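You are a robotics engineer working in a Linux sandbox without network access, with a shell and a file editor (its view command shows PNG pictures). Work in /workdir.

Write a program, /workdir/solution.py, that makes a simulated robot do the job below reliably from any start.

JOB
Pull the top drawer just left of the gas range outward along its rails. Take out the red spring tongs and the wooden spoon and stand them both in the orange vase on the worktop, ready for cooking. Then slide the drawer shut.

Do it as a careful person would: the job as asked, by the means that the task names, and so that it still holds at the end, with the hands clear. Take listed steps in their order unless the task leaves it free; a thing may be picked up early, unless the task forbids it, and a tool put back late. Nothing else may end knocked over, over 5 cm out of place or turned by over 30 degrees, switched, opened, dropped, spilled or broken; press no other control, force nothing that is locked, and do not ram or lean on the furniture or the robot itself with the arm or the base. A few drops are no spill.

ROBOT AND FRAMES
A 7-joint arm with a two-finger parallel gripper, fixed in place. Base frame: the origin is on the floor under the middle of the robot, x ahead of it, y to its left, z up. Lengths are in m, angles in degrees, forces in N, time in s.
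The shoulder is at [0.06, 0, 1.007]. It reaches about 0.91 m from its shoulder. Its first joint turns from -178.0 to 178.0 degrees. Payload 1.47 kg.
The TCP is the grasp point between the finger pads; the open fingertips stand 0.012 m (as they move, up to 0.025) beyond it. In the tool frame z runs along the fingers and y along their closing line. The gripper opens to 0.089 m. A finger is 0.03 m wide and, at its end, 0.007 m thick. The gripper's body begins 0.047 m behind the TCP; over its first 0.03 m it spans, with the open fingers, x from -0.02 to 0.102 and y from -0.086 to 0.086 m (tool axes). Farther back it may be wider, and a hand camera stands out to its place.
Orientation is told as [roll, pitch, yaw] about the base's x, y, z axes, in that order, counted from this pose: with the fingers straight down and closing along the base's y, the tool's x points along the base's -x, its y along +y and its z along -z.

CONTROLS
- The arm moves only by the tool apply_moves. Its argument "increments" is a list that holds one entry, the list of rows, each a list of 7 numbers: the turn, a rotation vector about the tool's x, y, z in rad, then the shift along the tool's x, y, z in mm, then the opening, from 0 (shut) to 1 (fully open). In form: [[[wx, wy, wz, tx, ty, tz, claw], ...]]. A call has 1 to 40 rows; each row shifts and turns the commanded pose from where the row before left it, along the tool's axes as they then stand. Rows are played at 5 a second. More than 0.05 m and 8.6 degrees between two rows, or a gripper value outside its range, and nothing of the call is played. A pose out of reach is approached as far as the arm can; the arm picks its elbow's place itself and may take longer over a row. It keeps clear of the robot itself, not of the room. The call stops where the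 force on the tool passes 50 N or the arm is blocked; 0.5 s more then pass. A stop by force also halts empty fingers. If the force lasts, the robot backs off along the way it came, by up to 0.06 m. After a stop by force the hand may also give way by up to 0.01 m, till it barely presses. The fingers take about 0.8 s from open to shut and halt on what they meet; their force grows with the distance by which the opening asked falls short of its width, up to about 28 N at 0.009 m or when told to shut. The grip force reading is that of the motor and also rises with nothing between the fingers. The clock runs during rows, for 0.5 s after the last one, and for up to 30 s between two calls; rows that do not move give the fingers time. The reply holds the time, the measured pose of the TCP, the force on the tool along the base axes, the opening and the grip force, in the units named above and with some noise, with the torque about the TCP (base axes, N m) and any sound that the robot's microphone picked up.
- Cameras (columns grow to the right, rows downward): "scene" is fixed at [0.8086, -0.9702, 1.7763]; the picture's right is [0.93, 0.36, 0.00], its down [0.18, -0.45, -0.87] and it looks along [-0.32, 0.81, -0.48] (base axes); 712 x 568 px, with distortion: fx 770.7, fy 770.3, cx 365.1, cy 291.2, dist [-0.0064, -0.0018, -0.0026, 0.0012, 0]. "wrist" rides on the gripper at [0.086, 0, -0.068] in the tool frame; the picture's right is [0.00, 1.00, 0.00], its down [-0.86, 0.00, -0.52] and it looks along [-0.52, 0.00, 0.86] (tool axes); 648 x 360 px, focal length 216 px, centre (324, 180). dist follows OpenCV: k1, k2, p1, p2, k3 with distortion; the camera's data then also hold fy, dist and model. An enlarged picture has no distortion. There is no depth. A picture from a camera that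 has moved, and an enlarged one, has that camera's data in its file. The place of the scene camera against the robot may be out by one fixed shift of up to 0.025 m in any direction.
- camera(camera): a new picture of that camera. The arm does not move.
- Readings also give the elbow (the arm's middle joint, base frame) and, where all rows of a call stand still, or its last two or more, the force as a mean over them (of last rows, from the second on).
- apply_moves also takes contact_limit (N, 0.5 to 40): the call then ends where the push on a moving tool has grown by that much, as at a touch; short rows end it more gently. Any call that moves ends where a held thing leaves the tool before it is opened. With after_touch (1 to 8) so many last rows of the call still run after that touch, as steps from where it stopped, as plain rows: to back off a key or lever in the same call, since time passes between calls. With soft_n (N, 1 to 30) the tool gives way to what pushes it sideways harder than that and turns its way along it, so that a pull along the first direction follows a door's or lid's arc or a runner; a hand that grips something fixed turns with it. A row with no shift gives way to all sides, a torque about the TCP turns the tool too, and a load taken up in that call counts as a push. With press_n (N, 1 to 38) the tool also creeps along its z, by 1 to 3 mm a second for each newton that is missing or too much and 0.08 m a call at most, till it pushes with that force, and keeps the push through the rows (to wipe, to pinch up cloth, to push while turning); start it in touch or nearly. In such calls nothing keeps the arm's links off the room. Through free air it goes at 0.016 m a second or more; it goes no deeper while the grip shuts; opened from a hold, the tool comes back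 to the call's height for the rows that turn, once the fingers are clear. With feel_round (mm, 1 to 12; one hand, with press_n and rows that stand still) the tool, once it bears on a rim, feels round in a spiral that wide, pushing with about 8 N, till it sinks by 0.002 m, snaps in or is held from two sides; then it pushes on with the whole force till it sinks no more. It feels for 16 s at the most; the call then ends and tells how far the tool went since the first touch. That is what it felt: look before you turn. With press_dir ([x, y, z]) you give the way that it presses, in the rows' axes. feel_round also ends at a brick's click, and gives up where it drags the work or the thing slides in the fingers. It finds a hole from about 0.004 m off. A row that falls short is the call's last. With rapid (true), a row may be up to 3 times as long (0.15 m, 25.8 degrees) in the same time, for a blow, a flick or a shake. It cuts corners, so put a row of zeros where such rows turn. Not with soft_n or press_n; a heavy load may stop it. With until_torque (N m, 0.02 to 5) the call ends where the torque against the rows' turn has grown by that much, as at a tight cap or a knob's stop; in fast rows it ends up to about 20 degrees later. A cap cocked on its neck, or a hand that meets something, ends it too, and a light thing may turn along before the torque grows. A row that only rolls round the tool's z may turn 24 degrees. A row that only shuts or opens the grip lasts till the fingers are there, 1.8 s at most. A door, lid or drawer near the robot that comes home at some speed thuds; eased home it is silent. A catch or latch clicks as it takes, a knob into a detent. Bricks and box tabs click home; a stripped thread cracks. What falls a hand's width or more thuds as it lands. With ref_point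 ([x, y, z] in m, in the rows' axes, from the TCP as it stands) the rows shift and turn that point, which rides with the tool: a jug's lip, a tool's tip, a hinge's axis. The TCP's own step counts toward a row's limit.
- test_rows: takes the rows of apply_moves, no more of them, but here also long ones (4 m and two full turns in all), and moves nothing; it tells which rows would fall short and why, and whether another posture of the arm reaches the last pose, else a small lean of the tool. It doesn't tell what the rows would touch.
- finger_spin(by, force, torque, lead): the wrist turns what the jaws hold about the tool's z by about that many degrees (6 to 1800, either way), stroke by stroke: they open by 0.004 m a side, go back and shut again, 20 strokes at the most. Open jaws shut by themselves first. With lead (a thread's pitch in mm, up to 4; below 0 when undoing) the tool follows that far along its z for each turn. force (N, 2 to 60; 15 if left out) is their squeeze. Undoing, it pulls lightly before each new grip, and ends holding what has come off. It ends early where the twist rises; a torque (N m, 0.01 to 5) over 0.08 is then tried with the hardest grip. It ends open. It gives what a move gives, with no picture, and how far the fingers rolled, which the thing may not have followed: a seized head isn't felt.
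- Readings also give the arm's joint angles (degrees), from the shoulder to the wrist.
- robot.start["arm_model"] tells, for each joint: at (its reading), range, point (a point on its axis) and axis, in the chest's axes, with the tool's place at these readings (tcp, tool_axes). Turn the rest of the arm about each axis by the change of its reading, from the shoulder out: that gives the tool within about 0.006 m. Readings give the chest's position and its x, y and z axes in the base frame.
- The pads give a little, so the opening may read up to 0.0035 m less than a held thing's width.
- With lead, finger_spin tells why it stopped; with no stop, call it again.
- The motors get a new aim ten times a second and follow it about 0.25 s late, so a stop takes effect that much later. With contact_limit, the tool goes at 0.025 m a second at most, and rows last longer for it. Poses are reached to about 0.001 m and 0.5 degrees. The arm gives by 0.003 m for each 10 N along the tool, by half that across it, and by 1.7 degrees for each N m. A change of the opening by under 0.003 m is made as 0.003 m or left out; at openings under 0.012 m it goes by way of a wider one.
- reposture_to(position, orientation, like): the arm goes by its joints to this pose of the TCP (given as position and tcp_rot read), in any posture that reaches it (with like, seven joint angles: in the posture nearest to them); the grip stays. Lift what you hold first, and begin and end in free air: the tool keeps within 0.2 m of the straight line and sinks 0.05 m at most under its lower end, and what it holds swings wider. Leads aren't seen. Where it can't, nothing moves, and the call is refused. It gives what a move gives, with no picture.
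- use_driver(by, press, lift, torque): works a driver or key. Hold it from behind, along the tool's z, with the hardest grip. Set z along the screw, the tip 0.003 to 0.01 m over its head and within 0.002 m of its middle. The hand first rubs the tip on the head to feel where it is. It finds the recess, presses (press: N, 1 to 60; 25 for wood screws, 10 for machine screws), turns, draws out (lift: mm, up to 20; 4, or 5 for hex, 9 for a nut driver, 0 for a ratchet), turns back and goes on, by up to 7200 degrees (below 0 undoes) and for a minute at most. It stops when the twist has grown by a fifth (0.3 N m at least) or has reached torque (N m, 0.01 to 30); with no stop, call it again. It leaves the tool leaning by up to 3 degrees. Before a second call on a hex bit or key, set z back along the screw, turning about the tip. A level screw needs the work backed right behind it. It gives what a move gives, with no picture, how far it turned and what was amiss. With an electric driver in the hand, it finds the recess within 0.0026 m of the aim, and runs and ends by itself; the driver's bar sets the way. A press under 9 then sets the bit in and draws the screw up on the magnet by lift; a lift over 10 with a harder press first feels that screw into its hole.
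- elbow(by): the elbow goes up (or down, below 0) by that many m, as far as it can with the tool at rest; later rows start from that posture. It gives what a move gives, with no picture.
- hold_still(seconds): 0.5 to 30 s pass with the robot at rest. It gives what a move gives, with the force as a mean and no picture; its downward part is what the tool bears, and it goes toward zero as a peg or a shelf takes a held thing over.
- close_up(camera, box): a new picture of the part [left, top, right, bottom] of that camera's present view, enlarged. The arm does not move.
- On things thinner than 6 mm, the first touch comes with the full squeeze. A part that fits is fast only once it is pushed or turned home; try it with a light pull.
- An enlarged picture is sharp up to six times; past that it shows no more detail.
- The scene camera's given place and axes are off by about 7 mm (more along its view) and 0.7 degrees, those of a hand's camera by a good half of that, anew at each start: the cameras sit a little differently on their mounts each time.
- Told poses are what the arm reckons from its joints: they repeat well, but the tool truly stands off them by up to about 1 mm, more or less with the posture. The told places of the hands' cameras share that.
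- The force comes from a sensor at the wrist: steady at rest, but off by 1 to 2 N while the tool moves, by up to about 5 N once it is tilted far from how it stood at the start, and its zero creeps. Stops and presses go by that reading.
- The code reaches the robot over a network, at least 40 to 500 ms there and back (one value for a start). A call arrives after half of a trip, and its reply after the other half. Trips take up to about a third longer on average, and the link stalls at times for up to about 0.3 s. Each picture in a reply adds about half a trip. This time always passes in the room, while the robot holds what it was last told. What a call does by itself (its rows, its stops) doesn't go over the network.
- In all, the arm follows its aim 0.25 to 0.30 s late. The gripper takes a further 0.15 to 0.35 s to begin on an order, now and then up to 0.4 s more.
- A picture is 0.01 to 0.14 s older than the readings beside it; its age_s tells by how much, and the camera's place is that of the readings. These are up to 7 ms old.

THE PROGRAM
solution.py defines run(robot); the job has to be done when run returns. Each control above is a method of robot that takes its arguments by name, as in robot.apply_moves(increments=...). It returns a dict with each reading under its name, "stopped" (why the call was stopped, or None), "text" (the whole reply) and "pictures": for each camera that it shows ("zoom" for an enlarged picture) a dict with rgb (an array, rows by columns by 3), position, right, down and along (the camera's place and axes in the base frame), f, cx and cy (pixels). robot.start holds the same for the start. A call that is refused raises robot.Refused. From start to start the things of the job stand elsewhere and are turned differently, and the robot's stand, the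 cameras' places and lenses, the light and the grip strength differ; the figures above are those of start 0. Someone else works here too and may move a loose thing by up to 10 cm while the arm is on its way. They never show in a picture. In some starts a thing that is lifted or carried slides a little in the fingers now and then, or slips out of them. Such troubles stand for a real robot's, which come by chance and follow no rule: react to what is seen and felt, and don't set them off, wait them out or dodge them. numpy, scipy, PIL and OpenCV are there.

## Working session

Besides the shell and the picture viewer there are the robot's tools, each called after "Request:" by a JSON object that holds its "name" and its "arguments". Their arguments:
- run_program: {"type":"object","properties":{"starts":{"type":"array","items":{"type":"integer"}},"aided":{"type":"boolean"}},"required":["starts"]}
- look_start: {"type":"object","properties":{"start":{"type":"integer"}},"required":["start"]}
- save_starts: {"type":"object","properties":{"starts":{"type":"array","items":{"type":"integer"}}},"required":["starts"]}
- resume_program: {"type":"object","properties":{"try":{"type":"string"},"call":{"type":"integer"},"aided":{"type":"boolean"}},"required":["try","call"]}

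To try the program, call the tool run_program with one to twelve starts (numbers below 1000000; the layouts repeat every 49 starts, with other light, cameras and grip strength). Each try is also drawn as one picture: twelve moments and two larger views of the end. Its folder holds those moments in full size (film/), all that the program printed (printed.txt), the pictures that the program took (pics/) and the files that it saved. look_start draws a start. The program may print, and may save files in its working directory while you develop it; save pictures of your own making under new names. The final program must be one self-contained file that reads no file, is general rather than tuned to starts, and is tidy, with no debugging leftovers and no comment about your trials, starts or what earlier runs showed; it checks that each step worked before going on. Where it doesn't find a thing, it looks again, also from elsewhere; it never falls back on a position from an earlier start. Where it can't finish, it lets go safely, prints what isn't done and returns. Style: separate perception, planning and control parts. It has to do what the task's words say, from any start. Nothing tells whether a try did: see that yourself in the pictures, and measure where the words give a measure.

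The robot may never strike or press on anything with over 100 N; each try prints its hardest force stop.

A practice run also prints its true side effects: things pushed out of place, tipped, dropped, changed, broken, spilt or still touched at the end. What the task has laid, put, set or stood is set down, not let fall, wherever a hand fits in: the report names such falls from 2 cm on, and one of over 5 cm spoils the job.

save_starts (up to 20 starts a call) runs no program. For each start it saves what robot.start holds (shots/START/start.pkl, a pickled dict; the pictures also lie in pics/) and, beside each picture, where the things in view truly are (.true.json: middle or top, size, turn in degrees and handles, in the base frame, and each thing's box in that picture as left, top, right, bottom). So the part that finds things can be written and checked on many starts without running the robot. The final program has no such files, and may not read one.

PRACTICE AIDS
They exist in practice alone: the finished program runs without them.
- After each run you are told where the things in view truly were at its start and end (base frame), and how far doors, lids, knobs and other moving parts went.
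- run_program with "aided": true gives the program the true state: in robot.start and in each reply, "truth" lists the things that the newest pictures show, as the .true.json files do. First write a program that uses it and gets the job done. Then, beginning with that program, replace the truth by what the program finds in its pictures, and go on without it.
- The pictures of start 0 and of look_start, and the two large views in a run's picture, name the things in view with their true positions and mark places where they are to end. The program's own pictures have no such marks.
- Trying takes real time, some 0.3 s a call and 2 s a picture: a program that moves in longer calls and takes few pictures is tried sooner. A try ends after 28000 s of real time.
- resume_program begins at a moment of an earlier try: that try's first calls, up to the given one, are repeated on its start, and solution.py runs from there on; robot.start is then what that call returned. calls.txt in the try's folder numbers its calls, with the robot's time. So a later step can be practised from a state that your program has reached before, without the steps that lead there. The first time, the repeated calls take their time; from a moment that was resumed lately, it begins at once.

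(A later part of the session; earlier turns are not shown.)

```bash
cd /workdir; ls; wc -l src/*.py dev/*.py; cat build.sh
```

```text
build.sh
dev
layouts.py
pics
runs
shots
solution.py
src
start0
tab.py
    17 src/00_head.py
   123 src/10_geometry.py
   301 src/20_models.py
   219 src/30_view.py
   136 src/32_room.py
   283 src/34_things.py
   186 src/40_motion.py
    62 src/42_views.py
    74 src/45_drawer_plans.py
   417 src/47_utensil_plans.py
   115 src/60_control.py
   429 src/70_job.py
    43 dev/base.py
    20 dev/cases.py
    53 dev/data.py
    17 dev/hovers.py
    26 dev/hovlib.py
    38 dev/kin0.py
    28 dev/lib.py
    14 dev/mont.py
    19 dev/p1.py
    22 dev/p2.py
    24 dev/p3.py
    22 dev/p4.py
    40 dev/p5.py
    18 dev/p6.py
   102 dev/p7.py
    70 dev/p8.py
    66 dev/p9.py
    17 dev/plan_all.py
    19 dev/replay.py
    25 dev/spy.py
    16 dev/stands.py
     8 dev/states.py
    19 dev/survey.py
    13 dev/tri.py
  3101 total
#!/bin/bash
# usage: build.sh [dev files...]  -> solution.py
cd /workdir; cat src/*.py "$@" > solution.py; python -c "import ast;ast.parse(open('solution.py').read())"; wc -l solution.py
```

```bash
cd /workdir; cat src/00_head.py src/10_geometry.py src/20_models.py
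```

```text
"""Opens the drawer left of the range, stands the tongs and the wooden spoon in the vase, and shuts the drawer.

The file goes from geometry and models through perception and planning to control.
"""

import warnings
from functools import cached_property, lru_cache, partial
from itertools import islice, product
from typing import NamedTuple

import cv2
import numpy as np
from scipy import ndimage
from scipy.optimize import least_squares
from scipy.spatial.transform import Rotation


# ======================================================================
# Geometry
# ======================================================================

UP = np.array([0.0, 0.0, 1.0])
FINGERS_DOWN = np.diag([-1.0, 1.0, -1.0])
FAR = 0.12


class Trouble(Exception):
    """A step of the job could not be done."""


class Mishap(Exception):
    """Something did not go as planned; the step can be tried again."""


def unit(vector):
    vector = np.asarray(vector, float)
    return vector / np.linalg.norm(vector, axis=-1, keepdims=True)


def turn(rotation_vector):
    return Rotation.from_rotvec(rotation_vector).as_matrix()


def turn_between(first, second):
    """Rotation vector, in base axes, that carries one set of axes into the other."""
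    return Rotation.from_matrix(second @ first.T).as_rotvec()


def heading(angle):
    return np.array([np.cos(angle), np.sin(angle), 0.0])


def tool_axes(z, x):
    """Axes with the fingers along z and the camera side as near to x as can be."""
    z = unit(z)
    x = unit(np.asarray(x, float) - z * (z @ x))
    return np.column_stack([x, np.cross(z, x), z])


class Pose(NamedTuple):
    p: np.ndarray
    R: np.ndarray

    def shifted(self, shift):
        return Pose(self.p + shift, self.R)

    def backed(self, distance):
        return Pose(self.p - distance * self.R[:, 2], self.R)

    def to_base(self, points):
        return np.asarray(points) @ self.R.T + self.p

    def to_local(self, points):
        return (np.asarray(points) - self.p) @ self.R

    def carry(self, pose):
        """A pose that is told in this frame, told in the base frame."""
        return Pose(self.to_base(pose.p), self.R @ pose.R)

    def inverse(self):
        return Pose(-self.p @ self.R, self.R.T)

    def place(self, spheres):
        return np.column_stack([self.to_base(spheres[:, :3]), spheres[:, 3]])


def stacked(poses):
    """The positions and the axes of a list of poses, or of a list of such lists, as two arrays."""
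    parts = poses if isinstance(poses[0], Pose) else [stacked(path) for path in poses]
    return np.array([part[0] for part in parts]), np.array([part[1] for part in parts])


def between(first, second, count):
    """Evenly spaced poses after the first, up to and including the second."""
    shares = np.arange(1, count + 1) / count
    turns = turn(shares[:, None] * turn_between(first.R, second.R))
    return [Pose(first.p + share * (second.p - first.p), rotation @ first.R)
            for share, rotation in zip(shares, turns)]


def subdivide(poses, step=0.03, angle=8.0):
    """The same path with no step longer than the given shift and turn."""
    path = [poses[0]]
    for first, second in zip(poses, poses[1:]):
        length = np.linalg.norm(second.p - first.p) / step
        swing = np.degrees(np.linalg.norm(turn_between(first.R, second.R))) / angle
        path += between(first, second, int(max(1, np.ceil(max(length, swing) - 1e-6))))
    return path


def beads(start, end, radius, spacing=0.9):
    """Spheres, as rows of x, y, z and radius, that fill a rod."""
    start, end = np.asarray(start, float), np.asarray(end, float)
    count = int(np.ceil(np.linalg.norm(end - start) / (spacing * radius))) + 1
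    return np.column_stack([np.linspace(start, end, count), np.full(count, radius)])


def box_gaps(points, boxes):
    """Signed distance from each point to the nearest box, up to FAR; boxes are (low, high) corners."""
    nearest = np.full(points.shape[:-1], FAR, np.float32)
    axes = [np.ascontiguousarray(points[..., i], np.float32) for i in range(3)]
    least, most = np.array([(axis.min() - FAR, axis.max() + FAR) for axis in axes]).T
    for low, high in np.asarray(boxes, np.float32):
        if (low > most).any() or (high < least).any():
            continue
        x, y, z = (np.maximum(low[i] - axes[i], axes[i] - high[i]) for i in range(3))
        inside = np.minimum(np.maximum(np.maximum(x, y), z), 0)
        outside = np.sqrt(np.maximum(x, 0) ** 2 + np.maximum(y, 0) ** 2 + np.maximum(z, 0) ** 2)
        np.minimum(nearest, inside + outside, out=nearest)
    return nearest


def sphere_gaps(points, others, radii):
    """Distance from each point to the nearest of the other spheres."""
    points, others = points.astype(np.float32), others.astype(np.float32)
    squares = ((points ** 2).sum(-1)[..., :, None] + (others ** 2).sum(-1)[..., None, :]
               - 2 * points @ np.swapaxes(others, -1, -2))
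    return (np.sqrt(np.maximum(squares, 0)) - radii.astype(np.float32)).min(-1)


# ======================================================================
# Models of the robot and the kitchen
# ======================================================================

FULL_OPENING = 0.089
WRIST_REACH = 0.645
CAMERA_PLACE = np.array([0.086, 0.0, -0.068])
WRIST_AXES = np.array([[0.0, -0.856, -0.517], [1.0, 0.0, 0.0], [0.0, -0.517, 0.856]])
WRIST_FOCAL, WRIST_SIZE = 216.0, (648, 360)

# Shapes of the links, from the shoulder, with all joints at zero.
LINK_SHAPES = [
    beads((0, 0, -0.23), (0, 0, -0.11), 0.058),
    beads((0, 0, -0.06), (0, 0, 0), 0.058),
    np.vstack([beads((0, 0.07, 0), (0, 0.07, 0.12), 0.055), beads((0, 0.02, 0.14), (0, 0, 0.17), 0.055)]),
    beads((0.01, 0.01, 0.22), (0.052, 0.02, 0.293), 0.057),
    np.vstack([beads((0.052, -0.06, 0.293), (-0.025, -0.05, 0.37), 0.053),
               beads((-0.025, -0.02, 0.40), (-0.025, 0, 0.46), 0.050)]),
    np.vstack([beads((-0.025, 0, 0.49), (-0.025, -0.02, 0.53), 0.044),
               beads((-0.025, -0.045, 0.56), (-0.025, -0.055, 0.635), 0.044)]),
    np.vstack([beads((-0.025, 0, 0.635), (-0.06, 0, 0.645), 0.046),
               beads((-0.101, 0, 0.625), (-0.101, 0, 0.71), 0.044)]),
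]
STAND_BOXES = [((-0.145, -0.125, 0.69), (0.162, 0.215, 0.742)), ((-0.09, -0.09, 0.0), (0.09, 0.09, 0.70))]
ARM_COLUMN = np.array([0.06, 0.0, 0.066])
MAST = np.vstack([beads((-0.094, 0.17, 0.75), (-0.094, 0.17, 1.48), 0.034),
                  beads((-0.085, 0.115, 1.525), (-0.065, 0.215, 1.525), 0.06)])


def fingertip_reach(width):
    """How far the fingertips stand beyond the TCP at this opening."""
    return np.sqrt(0.055 ** 2 - (width / 2 - 0.009) ** 2) - 0.0295


@lru_cache(maxsize=None)
def hand_shape(width):
    """The gripper and its camera as spheres in the tool frame."""
    half, tip = width / 2, fingertip_reach(width)
    swing = np.arcsin((half - 0.009) / 0.055) + np.radians(21)
    parts = [beads((0, -0.026, -0.072), (0, 0.026, -0.072), 0.029),
             beads((0, -0.017, -0.10), (0, 0.017, -0.10), 0.038),
             beads((0, -0.008, -0.135), (0, 0.008, -0.135), 0.042),
             beads((-0.041, 0, -0.088), (-0.041, 0, -0.104), 0.023),
             beads((0.045, 0, -0.108), (0.075, 0, -0.086), 0.011, 1.5),
             [[0.091, 0, -0.077, 0.022], [0, -0.052, -0.163, 0.013]]]
    for side in (-1, 1):
        for x in (-0.01, 0.01):
            parts.append(beads((x, side * (half + 0.0035), tip - 0.005),
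                               (x, side * (half + 0.007), tip - 0.034), 0.005, 2.0))
        parts.append([[0, side * (half + 0.012), tip - 0.045, 0.012],
                      [0, side * (half + 0.024), tip - 0.060, 0.011],
                      [0, side * (0.035 + 0.0515 * np.sin(swing)), 0.0515 * np.cos(swing) - 0.091, 0.010]])
    return np.vstack(parts)


class Arm:
    """Kinematics; every method takes many postures at once, in radians."""

    def __init__(self, start):
        model = start["arm_model"]
        chest = Pose(np.array(start["chest position"]), np.array(start["chest axes"]).T)
        self.limits = np.radians(model["range"])
        self._define(chest.to_base(model["point"]), unit(np.array(model["axis"]) @ chest.R.T),
                     Pose(chest.to_base(model["tcp"]), chest.R @ np.array(model["tool_axes"]).T))
        upright = -np.radians(model["at"])[None]
        points, axes, tcp, frame = self._chain(upright)[:4]
        self._define(points[0], axes[0], Pose(tcp[0], frame[0]))
        self.shoulder = self.points[0]
        self.radii = np.concatenate([shape[:, 3] for shape in LINK_SHAPES])
        self.link_of = np.concatenate([np.full(len(shape), i) for i, shape in enumerate(LINK_SHAPES)])

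    def _define(self, points, axes, tool):
        self.points, self.axes, self.tool = points, axes, tool
        self.cross = np.array([np.cross(np.eye(3), axis) for axis in axes])
        self.cross2 = self.cross @ self.cross

    def _chain(self, q):
        rotation, shift = np.broadcast_to(np.eye(3), (len(q), 3, 3)), np.zeros((len(q), 3))
        points, axes, links = [], [], []
        sines, versines = np.sin(q)[..., None, None], 1 - np.cos(q)[..., None, None]
        for i in range(7):
            links.append((rotation, shift))
            points.append(rotation @ self.points[i] + shift)
            axes.append(rotation @ self.axes[i])
            rotation = rotation @ (np.eye(3) + sines[:, i] * self.cross[i] + versines[:, i] * self.cross2[i])
            shift = points[i] - rotation @ self.points[i]
        return np.stack(points, 1), np.stack(axes, 1), rotation @ self.tool.p + shift, rotation @ self.tool.R, links

    def tool_at(self, q):
        return self._chain(np.atleast_2d(q))[2:4]

    def pose_at(self, q):
        tcp, frame = self.tool_at(q)
        return Pose(tcp[0], frame[0])

    def shape_at(self, q):
        """Centres of the links' spheres, with the tool's position and axes."""
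        _, _, tcp, frame, links = self._chain(q)
        centres = [(shape[:, :3] + self.shoulder) @ rotation.transpose(0, 2, 1) + shift[:, None]
                   for shape, (rotation, shift) in zip(LINK_SHAPES, links)]
        return np.concatenate(centres, 1), tcp, frame

    def may_reach(self, pose):
        """A quick test that rules out poses which would put the wrist too far from the shoulder."""
        wrist, shoulder = self.tool.to_local(self.points[5]), pose.to_local(self.shoulder)
        return np.hypot(np.hypot(*shoulder[:2]) - np.hypot(*wrist[:2]), shoulder[2] - wrist[2]) < WRIST_REACH

    def margin(self, q):
        """Distance to the nearest joint limit."""
        return np.minimum(q - self.limits[:, 0], self.limits[:, 1] - q).min(-1)

    def solve(self, p, R, q, rounds, margin=0.0):
        """Least-motion inverse kinematics from the postures q; also tells which ones arrived."""
        q = np.array(q, float)
        for round_ in range(rounds + 1):
            points, axes, tcp, frame, _ = self._chain(q)
            twist = 0.5 * np.cross(frame, np.broadcast_to(R, frame.shape), axis=1).sum(2)
            facing = np.einsum("...ij,...ij->...", frame, R) > 1
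            twist[~facing] = unit(twist[~facing] + 1e-6)
            error = np.concatenate([p - tcp, 0.3 * twist], 1)
            size = np.linalg.norm(error, axis=1)
            if round_ == rounds or size.max() < 2e-4:
                return q, size < 1.5e-3
            jacobian = np.concatenate([np.cross(axes, tcp[:, None] - points), 0.3 * axes], 2)
            normal = jacobian.transpose(0, 2, 1) @ jacobian + 5e-5 * np.eye(6)
            change = (jacobian @ np.linalg.solve(normal, error[..., None]))[..., 0]
            change *= np.minimum(1, 0.5 / (np.abs(change).max(1, keepdims=True) + 1e-9))
            q = np.clip(q + change, self.limits[:, 0] + margin, self.limits[:, 1] - margin)

    def track(self, p, R, q):
        """The postures that the arm takes along tool paths p[path, step], and where it keeps up."""
        postures, kept = [], []
        for step in range(p.shape[1]):
            reached, arrived = self.solve(p[:, step], R[:, step], q, 3)
            kept.append(arrived & (np.abs(reached - q).max(1) < 0.45))
            postures.append(reached)
            q = reached
        return np.stack(postures, 1), np.stack(kept, 1)


# The kitchen's furniture is told in its own axes: u into the worktop, v to the left and z up,
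# from the point on the floor under the middle of the shut drawer's handle.
WORKTOP_Z = 0.914
WORKTOP_EDGE_U = 0.008
WORKTOP_END_V = -0.213
PLINTH_Z = 0.10
BAR_Z, BAR_RADIUS, BAR_HALF = 0.788, 0.006, 0.096
FRONT_U, FRONT_TOP_Z, FRONT_HALF = (0.035, 0.052), 0.870, 0.212
TRAY_U, TRAY_HALF, TRAY_FLOOR_Z, TRAY_TOP_Z = 0.064, 0.168, 0.732, 0.838
DRAWER_TRAVEL = 0.40

FURNITURE = {
    "cupboards": ((0.030, -0.22, 0.0), (0.70, 0.90, 0.70)),
    "neighbouring drawer": ((0.030, 0.185, 0.0), (0.70, 0.90, 0.89)),
    "worktop": ((0.008, -0.215, 0.880), (0.70, 1.50, 0.914)),
    "door handles": ((-0.010, 0.14, 0.48), (0.04, 0.29, 0.70)),
    "gloves over the edge": ((-0.060, 0.31, 0.77), (0.20, 0.62, 0.945)),
    "side run of cupboards": ((-1.60, 0.80, 0.0), (0.70, 1.50, 0.96)),
    "range": ((-0.020, -1.00, 0.0), (0.70, -0.215, 0.955)),
    "oven handle": ((-0.095, -1.00, 0.72), (0.0, -0.225, 0.82)),
    "burner knobs": ((-0.060, -1.00, 0.82), (0.0, -0.28, 0.91)),
    "back guard": ((0.540, -1.00, 0.9), (0.70, -0.215, 1.22)),
    "wall": ((0.650, -1.00, 0.9), (0.90, 1.50, 2.4)),
    "kettle": ((0.440, 0.40, 0.9), (0.66, 0.70, 1.21)),
    "wall cupboards": ((0.333, -0.22, 1.370), (0.70, 1.50, 2.4)),
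    "wall cupboard handles": ((0.295, 0.18, 1.40), (0.34, 0.70, 1.65)),
    "hood": ((0.110, -1.00, 1.455), (0.70, -0.20, 2.4)),
}
DRAWER_PARTS = {
    "bar": [((-BAR_RADIUS, -BAR_HALF, BAR_Z - BAR_RADIUS), (BAR_RADIUS, BAR_HALF, BAR_Z + BAR_RADIUS))],
    "front": [((FRONT_U[0], -FRONT_HALF, 0.71), (FRONT_U[1], FRONT_HALF, FRONT_TOP_Z))],
    "walls": [((FRONT_U[1], -0.181, 0.72), (TRAY_U, 0.181, TRAY_TOP_Z)),
              ((FRONT_U[1], TRAY_HALF, 0.72), (0.58, 0.181, TRAY_TOP_Z)),
              ((FRONT_U[1], -0.181, 0.72), (0.58, -TRAY_HALF, TRAY_TOP_Z))],
    "floor": [((FRONT_U[1], -0.181, 0.715), (0.58, 0.181, TRAY_FLOOR_Z))],
}

VASE_HEIGHT = 0.171
VASE_TOP_Z = WORKTOP_Z + VASE_HEIGHT
VASE_PROFILE = np.array([(0.0, 0.037), (0.02, 0.050), (0.04, 0.059), (0.06, 0.0625), (0.08, 0.058), (0.10, 0.0485),
                         (0.12, 0.039), (0.138, 0.034), (0.155, 0.037), (0.171, 0.042)])
VASE_NECK_Z, VASE_FLOOR_Z = WORKTOP_Z + 0.138, WORKTOP_Z + 0.005


class Kind(NamedTuple):
    """A utensil, told from its thin end: x runs toward its head and z is up as it lies.

    Its axis lies at the height rest, and passes the vase's neck at the distance prop from its middle.
    """
    name: str
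    length: float
    rest: float
    prop: float
    balance: float
    shape: np.ndarray


TONGS_SPLAY = 0.104


def tongs_spread(x):
    """How far each arm of the open tongs stands from their middle."""
    return 0.0047 + TONGS_SPLAY * x


def tongs_shape():
    parts = [[[0.008, 0, 0, 0.008], [0.0225, 0, -0.005, 0.010], [0.0225, 0, 0.005, 0.010]]]
    for side, (first, last, half) in product((-1, 1), ((0.04, 0.228, 0.006), (0.238, 0.276, 0.011))):
        parts += [beads((first, side * tongs_spread(first), z), (last, side * tongs_spread(last), z), 0.004, 4.0)
                  for z in (-half, half)]
    return np.vstack(parts)


SPOON = Kind("wooden spoon", 0.299, 0.007, 0.023, 0.18, np.vstack(
    [beads((0.006, 0, 0), (0.22, 0, 0), 0.006, 2.0)]
    + [[0.257 + 0.034 * np.cos(angle), 0.016 * np.sin(angle), 0.001, 0.008] for angle in np.arange(12) * np.pi / 6]))
TONGS = Kind("tongs", 0.281, 0.015, 0.013, 0.13, tongs_shape())
TURNER = Kind("turner", 0.327, 0.010, 0.024, 0.15, np.vstack(
    [beads((0.01, 0, 0), (0.115, 0, 0), 0.010, 1.5), beads((0.125, 0, 0.002), (0.23, 0, 0.002), 0.006, 2.5)]
    + [beads((0.24, y, -0.002), (0.32, y, -0.002), 0.008, 2.5) for y in (-0.03, -0.01, 0.01, 0.03)]))


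class Thing(NamedTuple):
    """A utensil at its place; level and support are those of one that lies."""
    kind: Kind
    pose: Pose

    @classmethod
    def lying(cls, kind, middle, angle, level):
        axes = turn(angle * UP)
        return cls(kind, Pose(np.array([middle[0], middle[1], level + kind.rest]) - kind.length / 2 * axes[:, 0], axes))

    @property
    def level(self):
        return self.pose.p[2] - self.kind.rest

    @property
    def support(self):
        return "worktop" if self.level > TRAY_TOP_Z else "floor"

    @property
    def ends(self):
        return self.pose.to_base([(0, 0, 0), (self.kind.length, 0, 0)])

    @property
    def spheres(self):
        return self.pose.place(self.kind.shape)


class Kitchen:
    """Where the furniture stands, how far the drawer is out and what else is in the way."""

    def __init__(self, place, vase, doubt=0.0):
        self.vase, self.doubt = vase, doubt
        self.pull = 0.0
        self.lying, self.standing = {}, {}
        self.snags = np.zeros((0, 4))
        self.move_to(place)

    def move_to(self, place):
        """Sets the place of the furniture: x, y and angle."""
        self.place, self.angle = np.array(place), place[2]
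        self.u, self.v = heading(self.angle), heading(self.angle + np.pi / 2)
        self.frame = Pose(np.array([place[0], place[1], 0.0]), np.column_stack([self.u, self.v, UP]))

    def move_vase(self, vase):
        """Sets the vase's place and takes along what stands in it."""
        shift, self.vase = vase - self.vase, vase
        self.standing = {name: Thing(thing.kind, thing.pose.shifted(shift)) for name, thing in self.standing.items()}
        self.snags = self.snags + [*shift, 0]

    def at(self, u, v, z):
        return self.frame.to_base([u, v, z])

    def vase_gaps(self, points):
        """Distance to the vase, taken as solid."""
        out = np.linalg.norm(points[..., :2] - self.vase[:2], axis=-1)
        height = points[..., 2] - WORKTOP_Z
        levels = np.linspace(0, VASE_HEIGHT, 10)
        radii = np.interp(levels, *VASE_PROFILE.T)
        gaps = np.hypot(np.maximum(out[..., None] - radii, 0), height[..., None] - levels).min(-1)
        return np.where(height < VASE_HEIGHT, np.minimum(gaps, out - np.interp(height, *VASE_PROFILE.T)), gaps)

    def gaps(self, points, pull=None, ignore=()):
        """Distance from points[posture, sphere] to the nearest thing that is not to be touched."""
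        local = self.frame.to_local(points)
        gaps = box_gaps(local, [box for name, box in FURNITURE.items() if name not in ignore])
        local[..., 0] += np.reshape(self.pull if pull is None else pull, (-1, 1))
        boxes = [box for name, part in DRAWER_PARTS.items() if name not in ignore for box in part]
        gaps = np.minimum(gaps, box_gaps(local, boxes))
        if "vase" not in ignore:
            near = np.linalg.norm(points[..., :2] - self.vase[:2], axis=-1) < 0.17
            gaps[near] = np.minimum(gaps[near], self.vase_gaps(points[near]))
        for name, thing in {**self.lying, **self.standing}.items():
            if name not in ignore:
                spheres = thing.spheres
                near = ((points > spheres[:, :3].min(0) - 0.07) & (points < spheres[:, :3].max(0) + 0.07)).all(-1)
                gaps[near] = np.minimum(gaps[near], sphere_gaps(points[near], spheres[:, :3], spheres[:, 3]))
        return gaps - self.doubt * (gaps < FAR)
```

```bash
cd /workdir; cat src/30_view.py src/32_room.py
```

```text
# ======================================================================
# Perception: pictures
# ======================================================================

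def search(score, spans, steps, rounds=4):
    """The numbers within plus or minus the spans that score best, found on ever finer grids, and their score."""
    steps = np.array(steps, float)
    reach = np.round(np.array(spans) / steps)
    best = np.zeros(len(steps))
    for _ in range(rounds):
        axes = [np.arange(-count, count + 1) * step for count, step in zip(reach, steps)]
        trials = best + np.stack(np.meshgrid(*axes), -1).reshape(-1, len(steps))
        scores = np.concatenate([score(part) for part in np.array_split(trials, len(trials) // 500 + 1)])
        best, steps, reach = trials[np.argmax(scores)], steps / 2.5, np.minimum(reach, 2)
    return best, scores.max()


def ramp(values, low, high):
    return np.clip((values - low) / (high - low), 0, 1)


def box_corners(low, high):
    return np.array(list(product(*zip(low, high))), float)


class View:
    """A picture with its camera, and how deep each pixel sees before something known is in the way."""

    def __init__(self, picture, tool=None, width=None):
        self.rgb = np.asarray(picture["rgb"])
        axes = np.column_stack([picture["right"], picture["down"], picture["along"]])
        self.camera = Pose(np.array(picture["position"], float), Rotation.from_matrix(axes).as_matrix())
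        self.focal = np.array([picture["f"], picture.get("fy", picture["f"])], float)
        self.centre = np.array([picture["cx"], picture["cy"]], float) - 0.5
        self.dist = np.array(picture.get("dist", np.zeros(5)), float)
        self.size = np.array(self.rgb.shape[1::-1])
        self.tool, self.width = tool, width
        self.doubt = 0.004 if tool is None else 0.0008
        self.depth = np.full(self.rgb.shape[:2], np.inf, np.float32)

    def correct(self, error):
        """Puts the camera where it truly is: shifted along its own axes and rolled about its line of sight."""
        self.camera = self.camera.carry(Pose(error[:3], turn(error[3] * UP)))

    def project(self, points):
        """Pixels and depths of the points; those behind the camera land far outside the picture."""
        local = self.camera.to_local(points)
        flat = local[..., :2] / np.maximum(local[..., 2:], 1e-4)
        if self.dist.any():
            k1, k2, p1, p2, k3 = self.dist
            x, y = np.moveaxis(np.clip(flat, -2, 2), -1, 0)
            square = x * x + y * y
            scale = 1 + square * (k1 + square * (k2 + square * k3))
            flat = np.stack([x * scale + 2 * p1 * x * y + p2 * (square + 2 * x * x),
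                             y * scale + 2 * p2 * x * y + p1 * (square + 2 * y * y)], -1)
        return np.where(local[..., 2:] > 1e-3, flat * self.focal + self.centre, -1e4), local[..., 2]

    def rays(self, pixels):
        """The way that each pixel's ray goes for one unit of depth."""
        flat = (np.asarray(pixels, float) - self.centre) / self.focal
        return np.concatenate([flat, np.ones_like(flat[..., :1])], -1) @ self.camera.R.T

    def sample(self, image, points):
        """The image's values at the points, and which points the picture shows."""
        pixels, depths = self.project(points)
        inside = ((pixels >= 0) & (pixels <= self.size - 1)).all(-1)
        x, y = np.moveaxis(np.clip(pixels, 0, self.size - 1), -1, 0)
        values = ndimage.map_coordinates(image, [y, x], order=1, mode="nearest")
        return values, inside & (depths < self.depth[(y + 0.5).astype(int), (x + 0.5).astype(int)])

    def cover_hull(self, corners, depth=None):
        """Notes what a small convex body hides."""
        pixels, depths = self.project(corners)
        if (depths > 0.004).sum() > 2:
            patch = np.zeros(self.depth.shape, np.uint8)
            cv2.fillConvexPoly(patch, cv2.convexHull(np.round(pixels[depths > 0.004]).astype(np.int32)), 1)
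            np.minimum(self.depth, depths.min() if depth is None else depth, out=self.depth, where=patch > 0)

    def cover_spheres(self, spheres):
        circle = np.array([heading(angle) for angle in np.arange(10) * np.pi / 5])
        for *centre, radius in spheres:
            self.cover_hull(centre + radius * circle @ tool_axes(centre - self.camera.p, [0.3, 0.2, 1]).T)

    def cover_boxes(self, frame, boxes):
        """Notes what boxes hide, which are told in the frame's axes."""
        rays = self.rays(np.stack(np.meshgrid(*map(np.arange, self.size)), -1)) @ frame.R + 1e-9
        for box in boxes:
            low, high = (np.array(box) - frame.to_local(self.camera.p))[:, None, None] / rays
            enters, leaves = np.minimum(low, high).max(-1), np.maximum(low, high).min(-1)
            np.minimum(self.depth, enters, out=self.depth, where=(enters < leaves) & (enters > 0))

    def cover_hand(self):
        for corners in finger_hulls(self.width):
            self.cover_hull(self.tool.to_base(corners))

    def cover_tongs(self, pose):
        """Leaves out the pixels of the tongs, whose arms could be taken for the spoon's handle."""
        for side in (-1, 1):
            corners = box_corners((0, -0.005, -0.012), (TONGS.length, 0.005, 0.012))
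            corners[:, 1] += side * tongs_spread(corners[:, 0])
            self.cover_hull(pose.to_base(corners), 0.0)

    def cover_vase(self, vase):
        """Leaves out the vase's pixels, against which nothing red or wooden can be told."""
        rings = np.array([[vase + (radius + 0.004) * heading(angle) + height * UP for angle in np.arange(16) * np.pi / 8]
                          for height, radius in VASE_PROFILE])
        for lower, upper in zip(rings, rings[1:]):
            self.cover_hull(np.vstack([lower, upper]), 0.0)

    def cover_kitchen(self, kitchen):
        self.cover_boxes(kitchen.frame, [((WORKTOP_EDGE_U, WORKTOP_END_V, FRONT_TOP_Z), (0.7, 1.5, WORKTOP_Z))])
        self.cover_boxes(kitchen.frame.shifted(-kitchen.pull * kitchen.u), DRAWER_PARTS["front"] + DRAWER_PARTS["walls"])
        self.cover_vase(kitchen.vase)
        if TONGS.name in kitchen.standing:
            self.cover_tongs(kitchen.standing[TONGS.name].pose)

    @cached_property
    def grey(self):
        return cv2.GaussianBlur(self.rgb.mean(2).astype(np.float32), (0, 0), 0.7)

    @cached_property
    def logs(self):
        """The logarithms of red, green and blue, whose differences do not change with the light's strength."""
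        return np.log(cv2.GaussianBlur(self.rgb.astype(np.float32), (0, 0), 0.6) + 5).transpose(2, 0, 1)

    @cached_property
    def warmth(self):
        """How much redder than green each pixel is, beyond what the picture's white surfaces are."""
        red, green, blue = self.logs
        return red - green - np.median((red - green)[blue >= np.percentile(blue, 85)])

    @cached_property
    def orange(self):
        return ramp(self.warmth, 0.14, 0.36) * ramp(self.grey, 12, 25)


def finger_hulls(width):
    """Corners, in the tool frame, of the bodies that the hand camera sees of its own gripper."""
    half, tip = width / 2, fingertip_reach(width)
    hulls = [box_corners((-0.04, -0.04, -0.056), (0.0375, 0.04, -0.0495))]
    for side in (-1, 1):
        hulls += [box_corners((-0.016, half, tip - 0.046), (0.016, half + 0.008, tip + 0.001)) * [1, side, 1],
                  box_corners((-0.016, half + 0.002, tip - 0.046), (0.017, half + 0.012, tip - 0.018)) * [1, side, 1],
                  box_corners((-0.016, half + 0.003, tip - 0.075), (0.02, half + 0.022, tip - 0.037)) * [1, side, 1],
                  box_corners((-0.016, half + 0.003, tip - 0.075), (0.02, half + 0.04, tip - 0.052)) * [1, side, 1]]
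    return hulls


@lru_cache(maxsize=None)
def blank_view(width):
    """What the hand camera could see, in the tool's frame."""
    right, down, along = WRIST_AXES.T
    view = View({"rgb": np.zeros((*WRIST_SIZE[::-1], 3), np.uint8), "position": CAMERA_PLACE,
                 "right": right, "down": down, "along": along,
                 "f": 1.08 * WRIST_FOCAL, "cx": WRIST_SIZE[0] / 2, "cy": WRIST_SIZE[1] / 2},
                Pose(np.zeros(3), np.eye(3)), width)
    view.cover_hand()
    return view


def shown_share(tool, points, width):
    """How many of the points the hand camera would show with the tool at this pose."""
    view = blank_view(round(width, 2))
    return view.sample(view.depth, tool.to_local(points))[1].mean()


class Outline(NamedTuple):
    """Points along edges, each with the direction to the edge's lighter side."""
    points: np.ndarray
    sides: np.ndarray

    @classmethod
    def of(cls, *edges):
        """From edges given as first point, last point, number of points and direction."""
        return cls(np.vstack([np.linspace(first, last, count) for first, last, count, _ in edges]),
                   np.vstack([np.tile(unit(side), (count, 1)) for _, _, count, side in edges]))

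    def flanks(self, reach):
        return np.array([self.points + reach * self.sides, self.points - reach * self.sides])


def contrast(view, image, flanks):
    """How much lighter the image is on the first of flanks[..., 2, point] than on the second; 0 where unseen."""
    values, shown = view.sample(image, flanks)
    return (values[..., 0, :] - values[..., 1, :]) * shown.all(-2), shown.all(-2)


def finger_outline(width):
    half, tip = width / 2 + 0.0005, fingertip_reach(width) - 0.0002
    near, far, back = 0.015, -0.015, half + 0.0065
    one = Outline.of(((near, half + 0.002, tip), (near, back - 0.001, tip), 6, (0, 0, 1)),
                     ((near - 0.004, half, tip), (far + 0.005, half, tip), 8, (0, -1, 0)),
                     ((far, half, tip - 0.006), (far, half, tip - 0.03), 8, (0, -1, 0)),
                     ((near, back, tip - 0.002), (near, back, tip - 0.015), 6, (0, 1, 0)))
    return Outline(*(np.vstack([part, part * [1, -1, 1]]) for part in one))


def hand_camera_error(views):
    """The hand camera's shift (in its own axes) and roll on its mount, from where it sees the fingers.

    Also tells how clearly the fainter of the two fingers stands out.
    """
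    def steps(errors):
        total = 0
        for view in views:
            told = view.camera.to_local(view.tool.to_base(finger_outline(view.width).flanks(0.0005)))
            seen = told - errors[:, None, None, :3]
            seen = seen - errors[:, 3, None, None, None] * np.cross(UP, seen)
            total = total + contrast(view, view.grey, view.camera.to_base(seen))[0]
        return total.reshape(len(errors), 2, -1).mean(-1)

    def score(errors):
        return np.sqrt(np.maximum(steps(errors), 0) + 5).sum(1) * (1 - 150 * (errors ** 2).sum(1))

    error = search(score, [0.011, 0.011, 0.012, 0], [0.0007, 0.0007, 0.002, 1], 1)[0]
    error = error + search(lambda changes: score(error + changes), [0.001, 0.001, 0.002, 0.018], [0.0005, 0.0005, 0.001, 0.006])[0]
    return error, steps(error[None]).min()


# ======================================================================
# Perception: the vase, the worktop and the drawer
# ======================================================================

VASE_LEVELS = np.linspace(0, VASE_HEIGHT, 30)
VASE_RADII = np.interp(VASE_LEVELS, *VASE_PROFILE.T)


def beside_vase(eye, points, vase):
    """How far the rays from the eye through points[..., point] pass outside the vase; negative if they meet it."""
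    rays = unit(points - eye)[..., None, :]
    rings = np.stack(np.broadcast_arrays(vase[..., 0:1], vase[..., 1:2], WORKTOP_Z + VASE_LEVELS), -1) - eye
    rings = rings[..., None, :, :]
    misses = (rings * rays).sum(-1, keepdims=True) * rays - rings
    across = unit(np.cross(rays, UP + 1e-6))
    sideways, upward = (misses * across).sum(-1), (misses * np.cross(across, rays)).sum(-1)
    flattening = np.maximum(np.abs(rays[..., 2]), 0.12)
    scaled = np.hypot(sideways, upward / flattening) + 1e-9
    return ((scaled - VASE_RADII) * scaled / (np.hypot(sideways, upward / flattening ** 2) + 1e-9)).min(-1)


def vase_match(view, vase, shifts, spread):
    """How well the orange in the picture fills the vase's silhouette when that is shifted; 1 at best."""
    middle = np.array([*vase[:2], WORKTOP_Z + VASE_HEIGHT / 2])
    axes = tool_axes(middle - view.camera.p, UP + 0.01)
    cells = np.arange(-0.15, 0.15, max(0.004, spread / 3))
    points = middle + np.stack(np.meshgrid(cells, cells), -1).reshape(-1, 2) @ axes[:, :2].T
    outside = beside_vase(view.camera.p, points, vase)
    near = np.abs(outside) < spread
    inside = 1 - 2 * ramp(outside[near], -0.002, 0.002)
    values, shown = view.sample(view.orange, points[near] + shifts[:, None])
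    return ((2 * values - 1) * inside * shown).sum(1) / np.maximum(shown.sum(1), 0.6 * len(inside))


def fit_vase(view, guess, span):
    """The vase's place on the worktop near the guess, and how well it fits."""
    vase, match = np.array([*guess[:2], WORKTOP_Z]), 0.0
    for span, spread in ((span, 0.03), (0.008, 0.012), (0.003, 0.008)):
        shift, match = search(lambda shifts: vase_match(view, vase, shifts @ np.eye(3)[:2], spread),
                              [span] * 2, [min(span / 3, 0.008)] * 2, 3)
        vase = vase + [*shift, 0]
    return vase, match


def find_vase(view):
    """The place of the orange patch that is most like the vase, or None."""
    _, _, stats, centres = cv2.connectedComponentsWithStats(((view.warmth > 0.5) & (view.grey > 25)).astype(np.uint8))
    largest = [1 + i for i in np.argsort(-stats[1:, cv2.CC_STAT_AREA])[:4] if stats[1 + i, cv2.CC_STAT_AREA] > 150]
    guesses = [view.camera.p + ray * (WORKTOP_Z + 0.08 - view.camera.p[2]) / min(ray[2], -1e-3)
               for ray in view.rays(centres[largest])]
    fits = [fit_vase(view, guess, 0.07) for guess in guesses if np.linalg.norm(guess[:2]) < 1.3]
    vase, match = max(fits, key=lambda fit: fit[1], default=(None, 0))
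    return vase if match > 0.35 else None


def scene_camera_offset(view, vase):
    """How far the scene camera stands off its told place, from where it sees the vase, and how well that fits."""
    across = tool_axes(vase + VASE_HEIGHT / 2 * UP - view.camera.p, UP)[:, :2].T
    offset, match = search(lambda shifts: vase_match(view, vase, -shifts @ across, 0.025), [0.06] * 2, [0.006] * 2)
    return offset @ across, match


WORKTOP_OUTLINE = Outline.of(
    ((WORKTOP_EDGE_U, WORKTOP_END_V + 0.02, WORKTOP_Z), (WORKTOP_EDGE_U, 0.28, WORKTOP_Z), 24, (1, 0, 0)),
    ((0.04, WORKTOP_END_V, WORKTOP_Z), (0.50, WORKTOP_END_V, WORKTOP_Z), 24, (0, 1, 0)))
CUPBOARD_OUTLINE = Outline.of(((FRONT_U[0], -0.18, PLINTH_Z), (FRONT_U[0], 0.6, PLINTH_Z), 12, (-2, 0, 1)),
                              ((FRONT_U[0], WORKTOP_END_V, 0.15), (FRONT_U[0], WORKTOP_END_V, 0.7), 12, (0, 1, 0)))


def on_trial(places, points):
    """Points told in the kitchen's axes, for each of the kitchen's trial places (x, y and angle)."""
    x, y, angle = places.T.reshape(3, -1, *[1] * (points.ndim - 1))
    u, v, z = np.moveaxis(points, -1, 0)
    return np.stack(np.broadcast_arrays(x + u * np.cos(angle) - v * np.sin(angle),
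                                        y + u * np.sin(angle) + v * np.cos(angle), z), -1)


def kitchen_match(view, image, places, reach):
    """How well each trial place explains the light worktop and cupboards beside the dark range and floor."""
    light = np.array([(u, v, WORKTOP_Z) for u in (0.035, 0.12, 0.25, 0.42) for v in (-0.18, -0.1, 0.05, 0.22)])
    dark = np.array([(u, v, WORKTOP_Z + 0.02) for u in (0.07, 0.18, 0.3, 0.45) for v in (-0.26, -0.36, -0.55)])
    match = 0
    for points, sign in ((light, 1), (dark, -1)):
        values, shown = view.sample(image, on_trial(places, points))
        match = match + (sign * (2 * ramp(values, -1.1, -0.4) - 1) * shown).mean(-1)
    front, end = np.split(contrast(view, image, on_trial(places, WORKTOP_OUTLINE.flanks(reach)))[0], 2, -1)
    cupboards = contrast(view, image, on_trial(places, CUPBOARD_OUTLINE.flanks(1.5 * reach)))[0]
    x, y = (view.camera.p[:2] - places[:, :2]).T
    facing = ramp(x * np.cos(places[:, 2]) + y * np.sin(places[:, 2]), 0.03, -0.08)
    return (match + np.clip(end, -1, 1).mean(-1) + (1 - facing) * np.clip(2 * front, -1, 1).mean(-1)
            + facing * (np.clip(np.minimum(5 * front, 2.5 - 2.5 * front), -1, 1).mean(-1) + np.clip(2 * cupboards, -1, 1).mean(-1)))


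def find_kitchen(views, vase):
    """Roughly the kitchen's place (x, y and angle), given that the vase stands on the worktop."""
    images = [np.log(cv2.GaussianBlur(view.grey, (0, 0), 1.2) + 10) for view in views]
    images = [image - np.percentile(image[np.isinf(view.depth)], 92) for view, image in zip(views, images)]

    def score(places, reach):
        return sum(kitchen_match(view, image, places, reach) for view, image in zip(views, images))

    u, v, angle = (axis.ravel() for axis in np.meshgrid(
        np.arange(0.04, 0.60, 0.025), np.arange(-0.17, 0.45, 0.025), np.radians(np.arange(0, 360, 4))))
    places = np.column_stack([vase[0] - u * np.cos(angle) + v * np.sin(angle),
                              vase[1] - u * np.sin(angle) - v * np.cos(angle), angle])
    places = places[places[:, 0] * np.cos(angle) + places[:, 1] * np.sin(angle) > 0.15]
    scores = np.concatenate([score(part, 0.025) for part in np.array_split(places, len(places) // 2000 + 1)])
    fits = [(search(lambda shifts: score(place + shifts, 0.015), [0.024, 0.024, 0.05], [0.008, 0.008, 0.017], 2), place)
            for place in places[np.argsort(-scores)[:16]]]
    (shift, match), place = max(fits, key=lambda fit: fit[0][1])
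    return place + shift, match


def fit_kitchen(view, place, span):
    """The kitchen's place from the worktop's front edge and end, and how clearly each of the two shows."""
    image = np.log(view.grey + 10)
    for image, reach, span, step in ((image, 0.005, span, 0.004), (view.grey / 100, 0.0015, 0.004, 0.001)):
        def steps(places):
            return contrast(view, image, on_trial(places, WORKTOP_OUTLINE.flanks(reach)))[0]

        place = place + search(lambda shifts: steps(place + shifts).mean(-1), [span, span, 2.5 * span], [step, step, 2.5 * step], 3)[0]
    return place, (steps(place[None]) > 0.15).reshape(2, -1).mean(1)


def measure_pull(view, kitchen, span):
    """How far the drawer is out, from the outer edge of its white front, or None if that does not show."""
    flanks = Outline.of(((FRONT_U[0], -0.2, FRONT_TOP_Z), (FRONT_U[0], 0.2, FRONT_TOP_Z), 40, (1, 0, 0))).flanks(0.0015)

    def steps(pulls):
        points = kitchen.frame.to_base(flanks) - pulls[:, :, None, None] * kitchen.u
        return np.clip(contrast(view, view.logs[2], points)[0], -1, 1)

    pull = kitchen.pull + search(lambda changes: steps(kitchen.pull + changes).mean(-1), [span], [0.001], 2)[0]
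    return float(pull[0]) if (steps(pull[None]) > 0.3).sum() >= 12 else None
```

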